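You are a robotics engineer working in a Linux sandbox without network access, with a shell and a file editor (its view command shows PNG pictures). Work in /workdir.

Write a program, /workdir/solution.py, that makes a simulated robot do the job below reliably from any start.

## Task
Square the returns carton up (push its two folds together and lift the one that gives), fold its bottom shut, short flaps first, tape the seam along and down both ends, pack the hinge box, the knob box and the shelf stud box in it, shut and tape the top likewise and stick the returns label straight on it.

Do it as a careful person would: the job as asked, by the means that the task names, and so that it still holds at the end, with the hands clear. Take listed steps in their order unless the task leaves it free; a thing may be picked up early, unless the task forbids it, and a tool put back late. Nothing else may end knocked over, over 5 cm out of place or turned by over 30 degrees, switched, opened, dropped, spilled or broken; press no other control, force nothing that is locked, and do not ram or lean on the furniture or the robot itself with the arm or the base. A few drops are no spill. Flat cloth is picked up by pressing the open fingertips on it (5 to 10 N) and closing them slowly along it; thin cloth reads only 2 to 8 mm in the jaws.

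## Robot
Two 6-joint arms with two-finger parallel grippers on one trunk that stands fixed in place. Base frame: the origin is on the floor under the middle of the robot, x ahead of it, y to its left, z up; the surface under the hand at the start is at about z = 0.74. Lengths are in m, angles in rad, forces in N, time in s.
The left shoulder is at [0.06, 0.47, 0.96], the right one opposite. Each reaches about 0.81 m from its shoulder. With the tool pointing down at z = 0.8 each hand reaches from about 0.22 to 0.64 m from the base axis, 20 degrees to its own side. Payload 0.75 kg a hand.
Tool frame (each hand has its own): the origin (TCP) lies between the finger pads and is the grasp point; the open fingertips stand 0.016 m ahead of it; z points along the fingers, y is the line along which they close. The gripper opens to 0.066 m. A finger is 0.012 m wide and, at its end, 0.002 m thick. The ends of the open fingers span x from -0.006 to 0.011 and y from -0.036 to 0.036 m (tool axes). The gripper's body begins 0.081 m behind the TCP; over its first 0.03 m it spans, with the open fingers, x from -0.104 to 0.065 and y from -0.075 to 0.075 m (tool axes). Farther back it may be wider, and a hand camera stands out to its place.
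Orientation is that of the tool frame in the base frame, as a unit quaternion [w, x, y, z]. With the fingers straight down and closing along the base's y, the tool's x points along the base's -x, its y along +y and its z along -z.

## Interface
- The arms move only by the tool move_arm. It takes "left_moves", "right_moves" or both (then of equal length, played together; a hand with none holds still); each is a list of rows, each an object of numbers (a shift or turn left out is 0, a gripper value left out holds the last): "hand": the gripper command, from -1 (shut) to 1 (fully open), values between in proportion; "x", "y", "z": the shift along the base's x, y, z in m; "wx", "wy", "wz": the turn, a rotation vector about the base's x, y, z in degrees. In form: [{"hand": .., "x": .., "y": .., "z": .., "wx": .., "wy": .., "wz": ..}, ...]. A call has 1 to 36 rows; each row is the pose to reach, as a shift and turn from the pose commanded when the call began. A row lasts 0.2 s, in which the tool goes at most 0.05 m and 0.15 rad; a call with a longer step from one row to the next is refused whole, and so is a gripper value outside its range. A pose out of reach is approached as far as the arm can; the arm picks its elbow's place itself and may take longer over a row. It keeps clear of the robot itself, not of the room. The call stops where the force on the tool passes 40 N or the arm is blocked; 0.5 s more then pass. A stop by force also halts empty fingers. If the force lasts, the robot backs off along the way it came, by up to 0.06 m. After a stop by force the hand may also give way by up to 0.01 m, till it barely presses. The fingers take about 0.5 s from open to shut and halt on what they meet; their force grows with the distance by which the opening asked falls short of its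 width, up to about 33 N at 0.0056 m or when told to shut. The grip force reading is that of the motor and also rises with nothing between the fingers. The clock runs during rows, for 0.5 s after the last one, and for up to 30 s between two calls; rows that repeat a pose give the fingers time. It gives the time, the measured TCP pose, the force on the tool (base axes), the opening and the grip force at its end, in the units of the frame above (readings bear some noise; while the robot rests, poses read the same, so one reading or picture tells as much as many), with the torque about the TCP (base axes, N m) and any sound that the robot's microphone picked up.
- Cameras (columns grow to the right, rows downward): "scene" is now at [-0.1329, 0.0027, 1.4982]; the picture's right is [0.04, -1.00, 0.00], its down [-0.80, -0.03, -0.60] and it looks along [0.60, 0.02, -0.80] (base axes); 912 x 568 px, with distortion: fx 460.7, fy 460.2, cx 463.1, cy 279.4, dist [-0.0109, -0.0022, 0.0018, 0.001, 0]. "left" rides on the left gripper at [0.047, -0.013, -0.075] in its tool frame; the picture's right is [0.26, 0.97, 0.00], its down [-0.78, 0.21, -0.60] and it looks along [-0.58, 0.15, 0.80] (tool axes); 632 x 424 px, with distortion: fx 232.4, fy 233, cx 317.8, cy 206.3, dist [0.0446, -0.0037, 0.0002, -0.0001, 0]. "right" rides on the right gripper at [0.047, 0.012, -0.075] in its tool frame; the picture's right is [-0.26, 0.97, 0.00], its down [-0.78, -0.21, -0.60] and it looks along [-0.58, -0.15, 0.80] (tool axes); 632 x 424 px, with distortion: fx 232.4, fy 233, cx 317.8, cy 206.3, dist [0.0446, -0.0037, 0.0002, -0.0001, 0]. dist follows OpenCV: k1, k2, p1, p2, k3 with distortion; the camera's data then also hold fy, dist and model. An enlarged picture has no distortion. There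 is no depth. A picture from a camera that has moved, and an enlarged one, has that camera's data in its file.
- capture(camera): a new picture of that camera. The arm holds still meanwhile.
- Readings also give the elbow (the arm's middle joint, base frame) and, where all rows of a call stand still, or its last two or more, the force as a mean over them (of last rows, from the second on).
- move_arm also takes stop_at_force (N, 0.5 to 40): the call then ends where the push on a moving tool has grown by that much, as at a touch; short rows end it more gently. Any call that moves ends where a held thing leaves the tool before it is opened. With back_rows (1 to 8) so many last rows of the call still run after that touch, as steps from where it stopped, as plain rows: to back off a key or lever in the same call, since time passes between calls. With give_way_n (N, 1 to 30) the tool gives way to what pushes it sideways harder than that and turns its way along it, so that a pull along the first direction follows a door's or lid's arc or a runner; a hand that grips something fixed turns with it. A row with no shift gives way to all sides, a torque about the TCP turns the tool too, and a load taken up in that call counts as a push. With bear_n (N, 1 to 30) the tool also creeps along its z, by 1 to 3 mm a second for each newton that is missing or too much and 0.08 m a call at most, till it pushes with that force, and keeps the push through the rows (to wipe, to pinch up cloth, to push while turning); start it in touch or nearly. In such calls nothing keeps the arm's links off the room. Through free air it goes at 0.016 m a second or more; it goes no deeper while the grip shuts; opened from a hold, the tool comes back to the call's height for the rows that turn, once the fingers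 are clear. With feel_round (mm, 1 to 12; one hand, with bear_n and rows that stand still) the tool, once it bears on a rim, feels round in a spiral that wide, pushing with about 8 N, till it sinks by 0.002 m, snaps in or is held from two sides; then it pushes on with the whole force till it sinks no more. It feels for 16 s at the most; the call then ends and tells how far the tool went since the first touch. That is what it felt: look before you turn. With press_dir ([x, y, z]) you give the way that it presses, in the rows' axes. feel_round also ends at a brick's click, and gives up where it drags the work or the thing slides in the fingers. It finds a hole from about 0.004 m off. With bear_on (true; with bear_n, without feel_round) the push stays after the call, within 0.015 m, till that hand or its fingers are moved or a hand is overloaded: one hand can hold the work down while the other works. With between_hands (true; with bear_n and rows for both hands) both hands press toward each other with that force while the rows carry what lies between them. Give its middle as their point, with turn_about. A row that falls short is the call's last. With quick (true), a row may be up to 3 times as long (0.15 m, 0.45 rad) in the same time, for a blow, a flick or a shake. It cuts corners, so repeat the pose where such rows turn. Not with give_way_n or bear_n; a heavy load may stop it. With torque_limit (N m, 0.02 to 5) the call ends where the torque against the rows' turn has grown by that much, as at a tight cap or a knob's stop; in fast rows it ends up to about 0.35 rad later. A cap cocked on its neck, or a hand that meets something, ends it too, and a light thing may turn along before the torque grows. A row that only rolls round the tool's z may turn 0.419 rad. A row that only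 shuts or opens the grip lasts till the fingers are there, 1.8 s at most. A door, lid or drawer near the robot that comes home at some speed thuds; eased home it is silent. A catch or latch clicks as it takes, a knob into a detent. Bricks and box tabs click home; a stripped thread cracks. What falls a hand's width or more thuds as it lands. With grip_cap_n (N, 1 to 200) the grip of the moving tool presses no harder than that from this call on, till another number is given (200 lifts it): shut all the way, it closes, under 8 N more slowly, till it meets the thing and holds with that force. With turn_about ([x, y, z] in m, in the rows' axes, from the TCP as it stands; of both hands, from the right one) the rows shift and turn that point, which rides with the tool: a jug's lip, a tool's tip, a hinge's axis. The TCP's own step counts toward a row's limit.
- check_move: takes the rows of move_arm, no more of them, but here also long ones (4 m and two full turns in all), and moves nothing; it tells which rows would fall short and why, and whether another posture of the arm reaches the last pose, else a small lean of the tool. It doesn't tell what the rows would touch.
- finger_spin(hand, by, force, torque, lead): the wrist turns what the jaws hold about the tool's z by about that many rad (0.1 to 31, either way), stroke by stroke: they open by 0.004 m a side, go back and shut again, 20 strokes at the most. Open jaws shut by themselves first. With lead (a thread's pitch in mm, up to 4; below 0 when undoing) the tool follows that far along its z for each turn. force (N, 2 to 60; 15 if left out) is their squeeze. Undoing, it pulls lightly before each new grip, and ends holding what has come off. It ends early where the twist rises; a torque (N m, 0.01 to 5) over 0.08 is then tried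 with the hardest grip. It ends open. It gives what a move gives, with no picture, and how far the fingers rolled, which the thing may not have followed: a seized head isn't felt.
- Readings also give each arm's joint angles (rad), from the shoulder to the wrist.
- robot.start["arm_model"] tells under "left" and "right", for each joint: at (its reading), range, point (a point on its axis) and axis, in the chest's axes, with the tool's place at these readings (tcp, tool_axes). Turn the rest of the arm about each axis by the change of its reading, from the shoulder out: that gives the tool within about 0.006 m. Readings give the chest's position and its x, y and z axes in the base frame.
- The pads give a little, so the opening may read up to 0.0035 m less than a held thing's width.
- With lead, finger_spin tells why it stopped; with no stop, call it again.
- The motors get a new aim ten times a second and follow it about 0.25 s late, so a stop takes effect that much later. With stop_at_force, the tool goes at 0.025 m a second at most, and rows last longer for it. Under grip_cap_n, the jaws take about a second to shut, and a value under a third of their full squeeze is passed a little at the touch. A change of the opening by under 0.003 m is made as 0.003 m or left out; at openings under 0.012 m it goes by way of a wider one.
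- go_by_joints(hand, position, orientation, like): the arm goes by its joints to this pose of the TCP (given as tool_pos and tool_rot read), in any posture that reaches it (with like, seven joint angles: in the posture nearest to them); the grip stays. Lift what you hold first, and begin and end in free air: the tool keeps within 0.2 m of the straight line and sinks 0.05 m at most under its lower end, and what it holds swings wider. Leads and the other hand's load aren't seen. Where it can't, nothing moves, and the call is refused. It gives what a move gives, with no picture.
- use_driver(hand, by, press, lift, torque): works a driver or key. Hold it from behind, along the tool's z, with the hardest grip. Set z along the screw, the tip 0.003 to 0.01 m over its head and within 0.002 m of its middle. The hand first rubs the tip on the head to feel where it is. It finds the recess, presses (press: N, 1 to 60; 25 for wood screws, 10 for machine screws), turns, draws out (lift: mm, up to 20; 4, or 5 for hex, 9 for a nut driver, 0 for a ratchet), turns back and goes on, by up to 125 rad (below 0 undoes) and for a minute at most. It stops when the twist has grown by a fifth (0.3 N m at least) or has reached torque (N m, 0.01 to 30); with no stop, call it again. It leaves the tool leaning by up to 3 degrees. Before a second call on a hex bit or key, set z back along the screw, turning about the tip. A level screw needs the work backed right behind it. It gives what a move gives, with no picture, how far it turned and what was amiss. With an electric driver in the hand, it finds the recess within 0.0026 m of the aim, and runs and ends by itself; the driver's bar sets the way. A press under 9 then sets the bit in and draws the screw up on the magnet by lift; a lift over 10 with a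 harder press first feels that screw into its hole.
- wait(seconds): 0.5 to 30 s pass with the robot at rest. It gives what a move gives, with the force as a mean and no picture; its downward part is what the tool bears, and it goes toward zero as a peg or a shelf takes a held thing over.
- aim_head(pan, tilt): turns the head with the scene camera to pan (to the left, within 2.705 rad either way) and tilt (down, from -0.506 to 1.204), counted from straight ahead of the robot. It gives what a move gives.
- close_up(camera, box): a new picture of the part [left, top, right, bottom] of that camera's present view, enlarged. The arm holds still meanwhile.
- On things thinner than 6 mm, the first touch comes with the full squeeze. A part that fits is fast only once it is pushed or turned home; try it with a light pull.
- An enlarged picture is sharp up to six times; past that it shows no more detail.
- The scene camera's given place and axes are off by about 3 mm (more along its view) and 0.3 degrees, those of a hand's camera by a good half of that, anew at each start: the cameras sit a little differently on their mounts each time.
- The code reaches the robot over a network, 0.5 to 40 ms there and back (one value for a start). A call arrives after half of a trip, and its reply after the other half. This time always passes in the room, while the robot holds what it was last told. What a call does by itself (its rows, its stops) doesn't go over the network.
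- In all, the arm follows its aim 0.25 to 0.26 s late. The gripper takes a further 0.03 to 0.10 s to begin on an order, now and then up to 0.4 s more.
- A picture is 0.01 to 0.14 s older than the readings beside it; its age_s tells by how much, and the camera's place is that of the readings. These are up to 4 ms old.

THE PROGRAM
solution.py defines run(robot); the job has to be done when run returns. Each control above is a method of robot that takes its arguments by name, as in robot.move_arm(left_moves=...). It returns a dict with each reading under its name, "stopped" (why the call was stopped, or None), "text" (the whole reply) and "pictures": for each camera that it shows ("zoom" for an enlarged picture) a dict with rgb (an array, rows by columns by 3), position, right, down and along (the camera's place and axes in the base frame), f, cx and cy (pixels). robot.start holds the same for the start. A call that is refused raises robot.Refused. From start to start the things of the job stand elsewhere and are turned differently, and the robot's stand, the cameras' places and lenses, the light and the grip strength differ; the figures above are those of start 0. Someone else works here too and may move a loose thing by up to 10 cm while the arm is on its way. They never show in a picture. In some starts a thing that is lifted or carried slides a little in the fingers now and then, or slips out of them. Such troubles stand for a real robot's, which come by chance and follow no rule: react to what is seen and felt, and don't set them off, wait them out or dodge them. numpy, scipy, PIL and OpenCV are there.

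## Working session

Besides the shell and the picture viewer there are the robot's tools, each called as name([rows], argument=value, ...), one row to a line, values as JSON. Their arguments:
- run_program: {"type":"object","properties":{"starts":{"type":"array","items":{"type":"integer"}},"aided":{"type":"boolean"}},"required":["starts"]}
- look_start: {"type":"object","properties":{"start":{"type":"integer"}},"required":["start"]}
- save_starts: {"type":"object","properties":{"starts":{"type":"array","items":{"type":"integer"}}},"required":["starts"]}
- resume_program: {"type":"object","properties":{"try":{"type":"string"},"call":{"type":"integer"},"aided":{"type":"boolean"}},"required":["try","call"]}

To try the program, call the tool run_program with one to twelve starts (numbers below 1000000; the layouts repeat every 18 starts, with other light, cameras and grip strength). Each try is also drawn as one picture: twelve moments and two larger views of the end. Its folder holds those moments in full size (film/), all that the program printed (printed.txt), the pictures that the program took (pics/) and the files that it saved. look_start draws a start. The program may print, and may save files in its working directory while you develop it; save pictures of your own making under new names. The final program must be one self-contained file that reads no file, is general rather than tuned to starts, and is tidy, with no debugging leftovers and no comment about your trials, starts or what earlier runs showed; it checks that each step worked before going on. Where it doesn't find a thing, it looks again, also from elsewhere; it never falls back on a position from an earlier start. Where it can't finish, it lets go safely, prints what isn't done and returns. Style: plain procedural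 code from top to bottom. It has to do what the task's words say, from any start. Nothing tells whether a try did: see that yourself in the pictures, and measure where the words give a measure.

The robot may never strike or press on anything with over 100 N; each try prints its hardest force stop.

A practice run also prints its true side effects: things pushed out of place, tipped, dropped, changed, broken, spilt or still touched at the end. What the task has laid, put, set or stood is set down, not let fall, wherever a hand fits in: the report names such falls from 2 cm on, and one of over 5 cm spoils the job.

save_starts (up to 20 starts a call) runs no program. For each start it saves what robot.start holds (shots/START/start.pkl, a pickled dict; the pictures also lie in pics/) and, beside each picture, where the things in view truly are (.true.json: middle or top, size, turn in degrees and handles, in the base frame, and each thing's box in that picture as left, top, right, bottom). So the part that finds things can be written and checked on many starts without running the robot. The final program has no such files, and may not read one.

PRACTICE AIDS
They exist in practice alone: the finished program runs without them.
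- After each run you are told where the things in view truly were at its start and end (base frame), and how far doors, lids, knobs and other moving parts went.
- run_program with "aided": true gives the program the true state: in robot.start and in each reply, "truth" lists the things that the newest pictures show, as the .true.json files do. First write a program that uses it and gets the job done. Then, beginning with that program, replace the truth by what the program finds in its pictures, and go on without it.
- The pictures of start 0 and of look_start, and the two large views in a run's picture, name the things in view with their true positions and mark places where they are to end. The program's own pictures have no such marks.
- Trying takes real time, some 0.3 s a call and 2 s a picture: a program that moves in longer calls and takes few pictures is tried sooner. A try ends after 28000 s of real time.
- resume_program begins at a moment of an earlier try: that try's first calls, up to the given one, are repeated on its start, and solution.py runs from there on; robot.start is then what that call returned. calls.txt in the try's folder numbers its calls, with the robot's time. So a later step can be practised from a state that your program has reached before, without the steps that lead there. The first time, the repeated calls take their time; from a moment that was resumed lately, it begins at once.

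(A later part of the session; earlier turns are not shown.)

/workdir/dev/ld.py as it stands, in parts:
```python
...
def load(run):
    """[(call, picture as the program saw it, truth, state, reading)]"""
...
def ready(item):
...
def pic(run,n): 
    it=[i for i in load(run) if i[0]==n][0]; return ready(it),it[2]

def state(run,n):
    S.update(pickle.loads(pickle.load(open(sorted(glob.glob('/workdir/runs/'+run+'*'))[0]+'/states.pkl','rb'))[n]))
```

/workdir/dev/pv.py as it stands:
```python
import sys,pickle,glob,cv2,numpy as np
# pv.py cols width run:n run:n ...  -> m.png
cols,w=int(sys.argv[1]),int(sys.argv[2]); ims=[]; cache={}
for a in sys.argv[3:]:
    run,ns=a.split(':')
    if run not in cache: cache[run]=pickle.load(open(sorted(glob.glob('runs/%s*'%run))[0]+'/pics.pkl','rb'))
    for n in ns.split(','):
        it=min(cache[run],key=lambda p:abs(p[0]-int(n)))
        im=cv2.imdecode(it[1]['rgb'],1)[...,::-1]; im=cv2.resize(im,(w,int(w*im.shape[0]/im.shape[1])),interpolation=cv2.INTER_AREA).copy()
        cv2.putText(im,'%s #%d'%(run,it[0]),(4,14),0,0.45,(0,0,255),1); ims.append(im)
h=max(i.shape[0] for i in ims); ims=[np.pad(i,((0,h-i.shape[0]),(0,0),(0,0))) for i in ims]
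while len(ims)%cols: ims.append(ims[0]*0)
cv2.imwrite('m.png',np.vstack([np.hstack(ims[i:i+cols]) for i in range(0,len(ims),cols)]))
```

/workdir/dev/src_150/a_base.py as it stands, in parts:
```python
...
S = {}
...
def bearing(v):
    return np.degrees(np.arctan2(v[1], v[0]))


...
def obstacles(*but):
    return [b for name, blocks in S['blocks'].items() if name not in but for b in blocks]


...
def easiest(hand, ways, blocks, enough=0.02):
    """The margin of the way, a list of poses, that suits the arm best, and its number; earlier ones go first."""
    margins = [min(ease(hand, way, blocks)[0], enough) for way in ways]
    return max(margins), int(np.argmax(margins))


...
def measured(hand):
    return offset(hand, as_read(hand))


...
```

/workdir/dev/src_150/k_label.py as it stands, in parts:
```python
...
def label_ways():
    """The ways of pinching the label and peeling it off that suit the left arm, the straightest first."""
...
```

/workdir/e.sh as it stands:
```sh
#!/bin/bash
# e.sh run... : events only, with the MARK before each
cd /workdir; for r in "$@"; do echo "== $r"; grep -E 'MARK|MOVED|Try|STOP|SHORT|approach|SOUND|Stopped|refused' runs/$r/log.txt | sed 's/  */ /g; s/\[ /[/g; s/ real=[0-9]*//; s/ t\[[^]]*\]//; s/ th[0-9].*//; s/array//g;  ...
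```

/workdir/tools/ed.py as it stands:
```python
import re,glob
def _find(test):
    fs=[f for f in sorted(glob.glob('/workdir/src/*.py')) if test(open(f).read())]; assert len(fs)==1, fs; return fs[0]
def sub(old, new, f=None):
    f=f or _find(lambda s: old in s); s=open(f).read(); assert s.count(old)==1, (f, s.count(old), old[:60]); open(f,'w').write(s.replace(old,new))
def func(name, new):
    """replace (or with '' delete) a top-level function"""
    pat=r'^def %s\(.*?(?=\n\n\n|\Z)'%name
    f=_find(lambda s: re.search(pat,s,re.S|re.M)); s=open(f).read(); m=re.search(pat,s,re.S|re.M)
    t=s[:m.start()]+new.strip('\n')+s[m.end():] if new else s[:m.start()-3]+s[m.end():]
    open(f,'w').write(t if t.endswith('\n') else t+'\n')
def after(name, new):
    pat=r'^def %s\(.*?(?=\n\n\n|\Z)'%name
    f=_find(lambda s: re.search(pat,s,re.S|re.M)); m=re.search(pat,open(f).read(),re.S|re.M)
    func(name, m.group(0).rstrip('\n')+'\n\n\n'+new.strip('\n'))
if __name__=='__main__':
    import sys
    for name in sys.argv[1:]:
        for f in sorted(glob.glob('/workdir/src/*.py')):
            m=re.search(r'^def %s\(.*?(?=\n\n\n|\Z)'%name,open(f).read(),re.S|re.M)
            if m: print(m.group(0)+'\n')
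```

```bash
cd /workdir; W=150 ./e.sh 150_start45 150_start48 150_start39 150_start27 150_start63 150_start43 150_start41 150_start42 150_start62 | grep -v "MOVED.*hand 0.0"; grep -E "stuck|label at" runs/150_start58/log.txt; python3 dev/pv.py 3 500 150_start39:340,352,371
```

```text
== 150_start45
[272:drag_flat] TRY the fingertips have not met the folds
[440:push_folds]  MOVED #441 shelf stud box [-1. 53. 0.] -27 hand 0.20
 STOP #441 row 7 (left hand): the arm was blocked (hand on something outside)
TRY an arm has met something on its way
[1155:pack_box] TRY the knob box has landed on something
TRY the knob box is not under the hand
Stopped, because the fingers have missed the knob box. Not done: packing the boxes, folding its top shut, taping its top, labelling it.
== 150_start48
[863:spread_flaps]  STOP #879 row 1 (left hand): the held thing left the tool
TRY the shelf stud box has slipped
[965:pack_box]  STOP #981 row 10 (left hand): the held thing left the tool
TRY the knob box has slipped
 MOVED #997 shelf stud box [-18. 4. 3.] -2 hand 0.16
[1034:pack_box]  SHORT #1056 left (row 1: the arm would meet the robot's body; short by 0.01 m and 0.0 rad)
[1114:fold_long]  SHORT #1117 right (row 32: joint 5 at its end (1 is at the shoulder); short by 0.008 m and 0.157 rad)
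 SHORT #1119 right (row 1: joint 5 at its end (1 is at the shoulder); short by 0.004 m and 0.087 rad)
 SHORT #1121 right (row 1: joint 5 at its end (1 is at the shoulder); short by 0.005 m and 0.087 rad)
TRY an arm falls short
[1139:take_gun]  SHORT #1198 left (row 22: the arm would meet the robot's body; short by 0.028 m and 0.0 rad)
the robot refused go_by_joints: it found no way there; nothing moved
 SHORT #1199 left (row 1: the arm would meet the robot's body; short by 0.022 m and 0.017 rad)
the robot refused go_by_joints: it found no way there; nothing moved
 SHORT #1200 left (row 1: the arm would meet the robot's body; short by 0.024 m and 0.017 rad)
the robot refused go_by_joints: it found no way there; nothing moved
 SHORT #1201 left (row 1: the arm would meet the robot's body; short by 0.009 m and 0.0 rad)
the robot refused go_by_joints: it found no way there; nothing moved
 SHORT #1242 left (row 1: the arm would meet the robot's body; short by 0.011 m and 0.0 rad)
the robot refused go_by_joints: it found no way there; nothing moved
[1249:put_gun_back]  SHORT #1258 left (row 21: the arm would meet the robot's body; short by 0.036 m and 0.105 rad)
 SHORT #1261 left (row 1: the arm would meet the robot's body; short by 0.015 m and 0.035 rad)
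 SHORT #1264 left (row 1: the arm would meet the robot's body; short by 0.016 m and 0.035 rad)
 approach #1266: truly None -> (([0.288, -0.033, 0.793]), (177.996)) seen (([0.284, -0.034, 0.792]), (-1.925)) m0.97
TRY an arm falls short
 SHORT #1273 left (row 21: the arm would meet the robot's body; short by 0.04 m and 0.122 rad)
 SHORT #1276 left (row 1: the arm would meet the robot's body; short by 0.014 m and 0.035 rad)
 SHORT #1279 left (row 1: the arm would meet the robot's body; short by 0.015 m and 0.052 rad)
 approach #1281: truly None -> (([0.289, -0.033, 0.793]), (177.992)) seen (([0.284, -0.034, 0.792]), (-1.925)) m0.97
TRY an arm falls short
 SHORT #1285 left (row 2: the arm can't take that pose from this posture; short by 0.007 m and 0.0 rad)
 SHORT #1289 left (row 21: the arm would meet the robot's body; short by 0.04 m and 0.122 rad)
 SHORT #1292 left (row 1: the arm would meet the robot's body; short by 0.016 m and 0.052 rad)
 SHORT #1295 left (row 1: the arm would meet the robot's body; short by 0.016 m and 0.052 rad)
 approach #1297: truly None -> (([0.289, -0.034, 0.793]), (177.990)) seen (([0.284, -0.034, 0.792]), (-1.925)) m0.97
Stopped, because an arm falls short. Not done: taping its top, labelling it.
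== 150_start39
[327:take_gun]  STOP #329 row 10 (right hand): the held thing left the tool
TRY the tape gun is not in the hand
TRY I cannot find the tape gun
Stopped, because I cannot find the tape gun. Not done: taping its bottom, packing the boxes, folding its top shut, taping its top, labelling it.
== 150_start27
[1172:put_gun_back]  SHORT #1183 right (row 1: the arm would meet the robot's body; short by 0.003 m and 0.017 rad)
the robot refused go_by_joints: it found no way there; nothing moved
[1263:take_gun]  SHORT #1310 left (row 26: the arm would meet the robot's body; short by 0.004 m and 0.0 rad)
[1358:put_gun_back]  approach #1410: truly (([0.365, -0.128, 0.792]), (-178.0)) -> (([0.347, -0.123, 0.792]), (179.0)) seen (([0.346, -0.123, 0.792]), (179.358)) m0.98
TRY the carton has been moved
[1445:arrange]  approach #1497: truly (([0.367, -0.128, 0.792]), (0.0)) -> (([0.345, -0.123, 0.792]), (-6.000)) seen (([0.345, -0.122, 0.792]), (174.587)) m0.98
TRY the carton has been moved
 SHORT #1564 right (row 2: the arm would meet the robot's body; short by 0.009 m and 0.035 rad)
the robot refused go_by_joints: it found no way there; nothing moved
== 150_start63
[297:drag_flat]  STOP #300 row 1 (left hand):  46 N 
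TRY the fingertips have not met the folds
== 150_start43
[1204:fold_long]  SHORT #1207 right (row 33: joint 5 at its end (1 is at the shoulder); short by 0.01 m and 0.14 rad)
 SHORT #1209 right (row 1: joint 5 at its end (1 is at the shoulder); short by 0.005 m and 0.087 rad)
 SHORT #1211 right (row 1: joint 5 at its end (1 is at the shoulder); short by 0.005 m and 0.087 rad)
TRY an arm falls short
[1418:arrange]  SHORT #1430 right (row 30: joint 5 at its end (1 is at the shoulder); short by 0.009 m and 0.14 rad)
 SHORT #1432 right (row 1: joint 5 at its end (1 is at the shoulder); short by 0.006 m and 0.087 rad)
 SHORT #1434 right (row 1: joint 5 at its end (1 is at the shoulder); short by 0.01 m and 0.105 rad)
TRY an arm falls short
== 150_start41
TRY the shelf stud box is not under the hand
[903:fold_long]  STOP #917 row 1 (right hand):  40 N 
== 150_start42
[487:arrange]  STOP #510 row 1 (right hand):  40 N 
TRY the fingers have missed the handle of the tape gun
== 150_start62
[85:shift_box]  STOP #101 row 3 (left hand): the held thing left the tool
TRY the knob box has slipped
[191:drag_flat] TRY the carton has stayed flat
   stuck (array([-2., 45.,  0.]), np.float64(13.0))
   label at [-0. 46.  8.] 12 10 [0.845, 0.866]
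   stuck (array([-4., 24.,  0.]), np.float64(-1.1))
   label at [19. 49.  9.] 11 10 [0.845, 0.867]
   stuck (array([16., 48.,  0.]), np.float64(11.3))
   label at [19. 50. -2.] 11 0 [0.845, 0.846]
```

View /workdir/m.png

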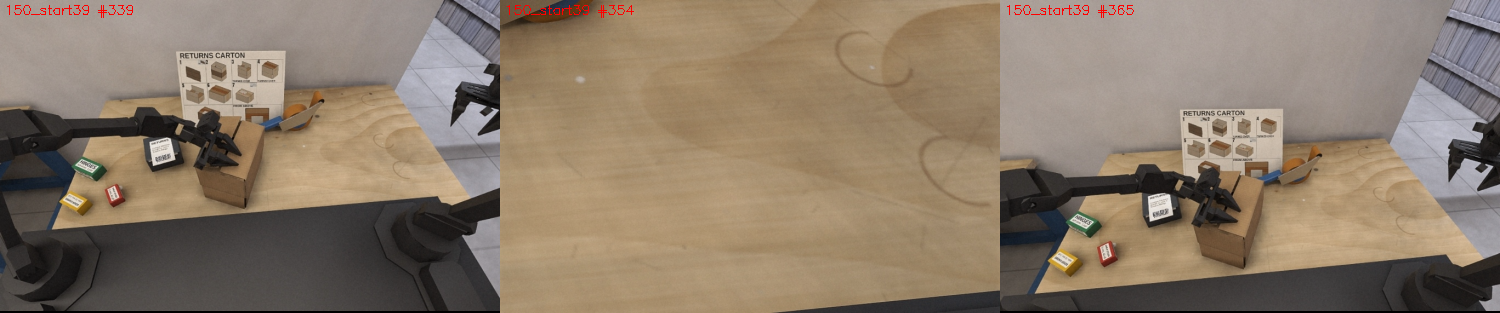

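```bash
cd /workdir && python3 tools/ed.py lying_gun find_gun; python3 - <<'P'
exec(open('/workdir/dev/ld.py').read())
L=load('150_start39')
for i in L:
    if 327<i[0]<350: print(i[0],i[2].get('blue tape gun') and {k:v for k,v in i[2]['blue tape gun'].items() if k not in('name','size')})
p,T=pic('150_start39',339); im=p['rgb'].copy(); im[p['orange']]=(255,160,0); im[p['blue']]=(0,0,255)
cv2.imwrite('m.png',np.hstack([cv2.resize(a[130:270,430:640],None,fx=3,fy=3,interpolation=cv2.INTER_CUBIC) for a in (p['rgb'],im)])[...,::-1])
P
```

```text
def lying_gun(x, y, yaw, face):
    """Middle and axes of the gun on the table; face is 1 with the roll to the left of the handle, else -1."""
    return vec(x, y, TABLE + GUN_HALF), turn(Z, yaw) @ np.diag([1, face, face])

def find_gun(picture):
    """The lying tape gun as (x, y, yaw, face), from its blue handle and its hub or, where the plate hides that, its tape."""
    parts, spots = gun_parts(), {}
    for colour in ('blue', 'orange'):
        found = [(mask, on_level(picture, middle_of(mask), TABLE + 0.04))
                 for mask in patches(morph(picture[colour], cv2.MORPH_OPEN, 3), 8)]
        spots[colour] = [(mask, spot) for mask, spot in found if on_table(spot + X * 0.05)][:4]
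    for face, colour, head, lift, hidden in ((1, 'blue', 'hub', 0.054, False), (-1, 'orange', 'tape', 0.025, ~picture['wood'])):
        def placed(part, lift):
            return lambda x, y, yaw: [vec(x, y, TABLE + lift) + parts[part] @ lying_gun(x, y, yaw, face)[1].T]

        best = 0.66 + 0.04 * face, None
        for (mask, front), (handle, back) in ((a, b) for a in spots[colour] for b in spots['blue']):
            if 0.08 < np.linalg.norm(front - back) < 0.2:
                yaws = bearing(front - back) - face * vec(11.5, 0, -10)
                values, match = fit(picture, [(hull(mask), hidden, placed(head, lift)),
                                              (hull(handle), picture['dark'], placed('handle', 0.025 + 0.004 * face))],
                                    [(*(back + heading(yaw + 11 * face) * 0.093)[:2], yaw) for yaw in yaws], (0.005, 0.005, 3))
                best = max(best, (match, (*values, face)), key=lambda found: found[0])
        if best[1]:
            return best[1]

328 {'centre': [0.399, -0.515, 0.907], 'yaw': -14.0, 'tilt': 93, 'foot_top_z': [0.757, 1.058], 'handles': [[0.321, -0.495, 0.957]]}
332 None
338 {'centre': [0.591, -0.222, 0.789], 'yaw': -84.0, 'tilt': 90, 'foot_top_z': [0.676, 0.903], 'handles': [[0.582, -0.129, 0.772]]}
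339 {'centre': [0.591, -0.222, 0.789], 'yaw': -84.0, 'tilt': 90, 'foot_top_z': [0.676, 0.903], 'handles': [[0.582, -0.129, 0.772]]}
342 {'centre': [0.591, -0.222, 0.789], 'yaw': -84.0, 'tilt': 90, 'foot_top_z': [0.676, 0.903], 'handles': [[0.582, -0.129, 0.772]]}
344 None
346 {'centre': [0.591, -0.222, 0.789], 'yaw': -84.0, 'tilt': 90, 'foot_top_z': [0.676, 0.903], 'handles': [[0.582, -0.129, 0.772]]}
348 {'centre': [0.591, -0.222, 0.789], 'yaw': -84.0, 'tilt': 90, 'foot_top_z': [0.676, 0.903], 'handles': [[0.582, -0.129, 0.772]]}
```

View /workdir/m.png

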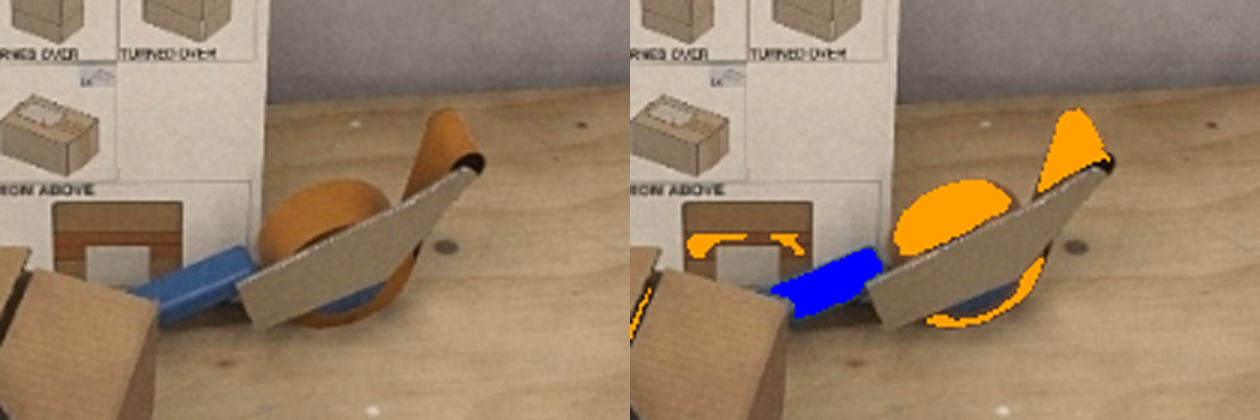

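```bash
cd /workdir && for r in 150_start58 138_start4; do grep -E "^   label \[|to_label" runs/$r/log.txt | tail -2; done; python3 - <<'P'
exec(open('/workdir/dev/ld.py').read())
L=load('150_start58')
for i in L[-7:]:
    ready(i); t=i[2].get('returns label'); print(i[0],t and (np.round(t['centre'],3),t['yaw']+90,t['tilt']),measured('left')[0],'hand %.1f'%bearing(measured('left')[1][:,2]),'x up %.2f'%measured('left')[1][2,0])
print(re.findall(r'MARK \d+ \w+',open('runs/150_start58/log.txt').read())[-4:])
state('150_start58',max(k for k in pickle.load(open('runs/150_start58/states.pkl','rb'))))
S['misses']['label']=0; ways=label_ways(); w=ways[easiest('left', ways, obstacles('feeder'), 0.012)[1]]; print(S['label'],[p[0] for p in w],bearing(w[0][1][:,2]),w[0][1][2,2])
P
python3 dev/pv.py 3 480 150_start58:1345,1352,1358
```

```text
   label [0.602 0.187] -16 err [-3. -2.] 0.2
   choose to_label [0.43 0.03] -20 25
   choose to_label [0.42 0.03] -20 28
   label [0.6   0.187] -16 err [-5. -2.] 0.3
1356 (array([0.605, 0.189, 0.815]), -16.0, 0) [0.281 0.62  1.027] hand -100.1 x up 0.02
1357 (array([0.605, 0.189, 0.815]), -16.0, 0) [0.281 0.62  1.027] hand -100.1 x up 0.02
1369 (array([0.442, 0.082, 0.9  ]), -6.0, 35) [0.385 0.079 0.932] hand -3.4 x up 0.00
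1373 (array([0.446, 0.081, 0.855]), -7.0, 10) [0.383 0.079 0.868] hand -4.1 x up -0.01
1376 (array([0.437, 0.062, 0.856]), -20.0, 10) [0.375 0.073 0.869] hand -17.7 x up -0.00
1432 (array([0.435, 0.061, 0.845]), -19.0, 0) [0.281 0.622 1.028] hand -91.2 x up 0.01
1433 (array([0.435, 0.061, 0.845]), -19.0, 0) [0.281 0.622 1.028] hand -91.2 x up 0.01
['MARK 1351 arrange', 'MARK 1354 tape_seam', 'MARK 1357 arrange', 'MARK 1373 take_label']
(array([0.602, 0.187, 0.815]), np.float64(-15.765000796417098)) [array([0.512, 0.209, 0.834]), array([0.55 , 0.199, 0.825]), array([0.545, 0.2  , 0.83 ]), array([0.532, 0.204, 0.854]), array([0.503, 0.212, 0.946])] -0.7650007964170983 -0.7071067811865476
```

```bash
cd /workdir && ls src && wc src/*.py
```

```text
a_base.py
b_vision.py
c_poses.py
d_places.py
e_find.py
f_boxes.py
g_bottom.py
h_tape.py
i_tape.py
j_pack.py
k_label.py
z_run.py
   496   2817  20585 src/a_base.py
   427   3117  22766 src/b_vision.py
   272   2067  12859 src/c_poses.py
   113    745   5533 src/d_places.py
   195   1022   8066 src/e_find.py
   165   1141   8309 src/f_boxes.py
   327   2171  15896 src/g_bottom.py
   104    550   4209 src/h_tape.py
   156    971   6964 src/i_tape.py
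    42    233   2124 src/j_pack.py
    73    470   3639 src/k_label.py
    95    328   3239 src/z_run.py
  2465  15632 114189 total
```

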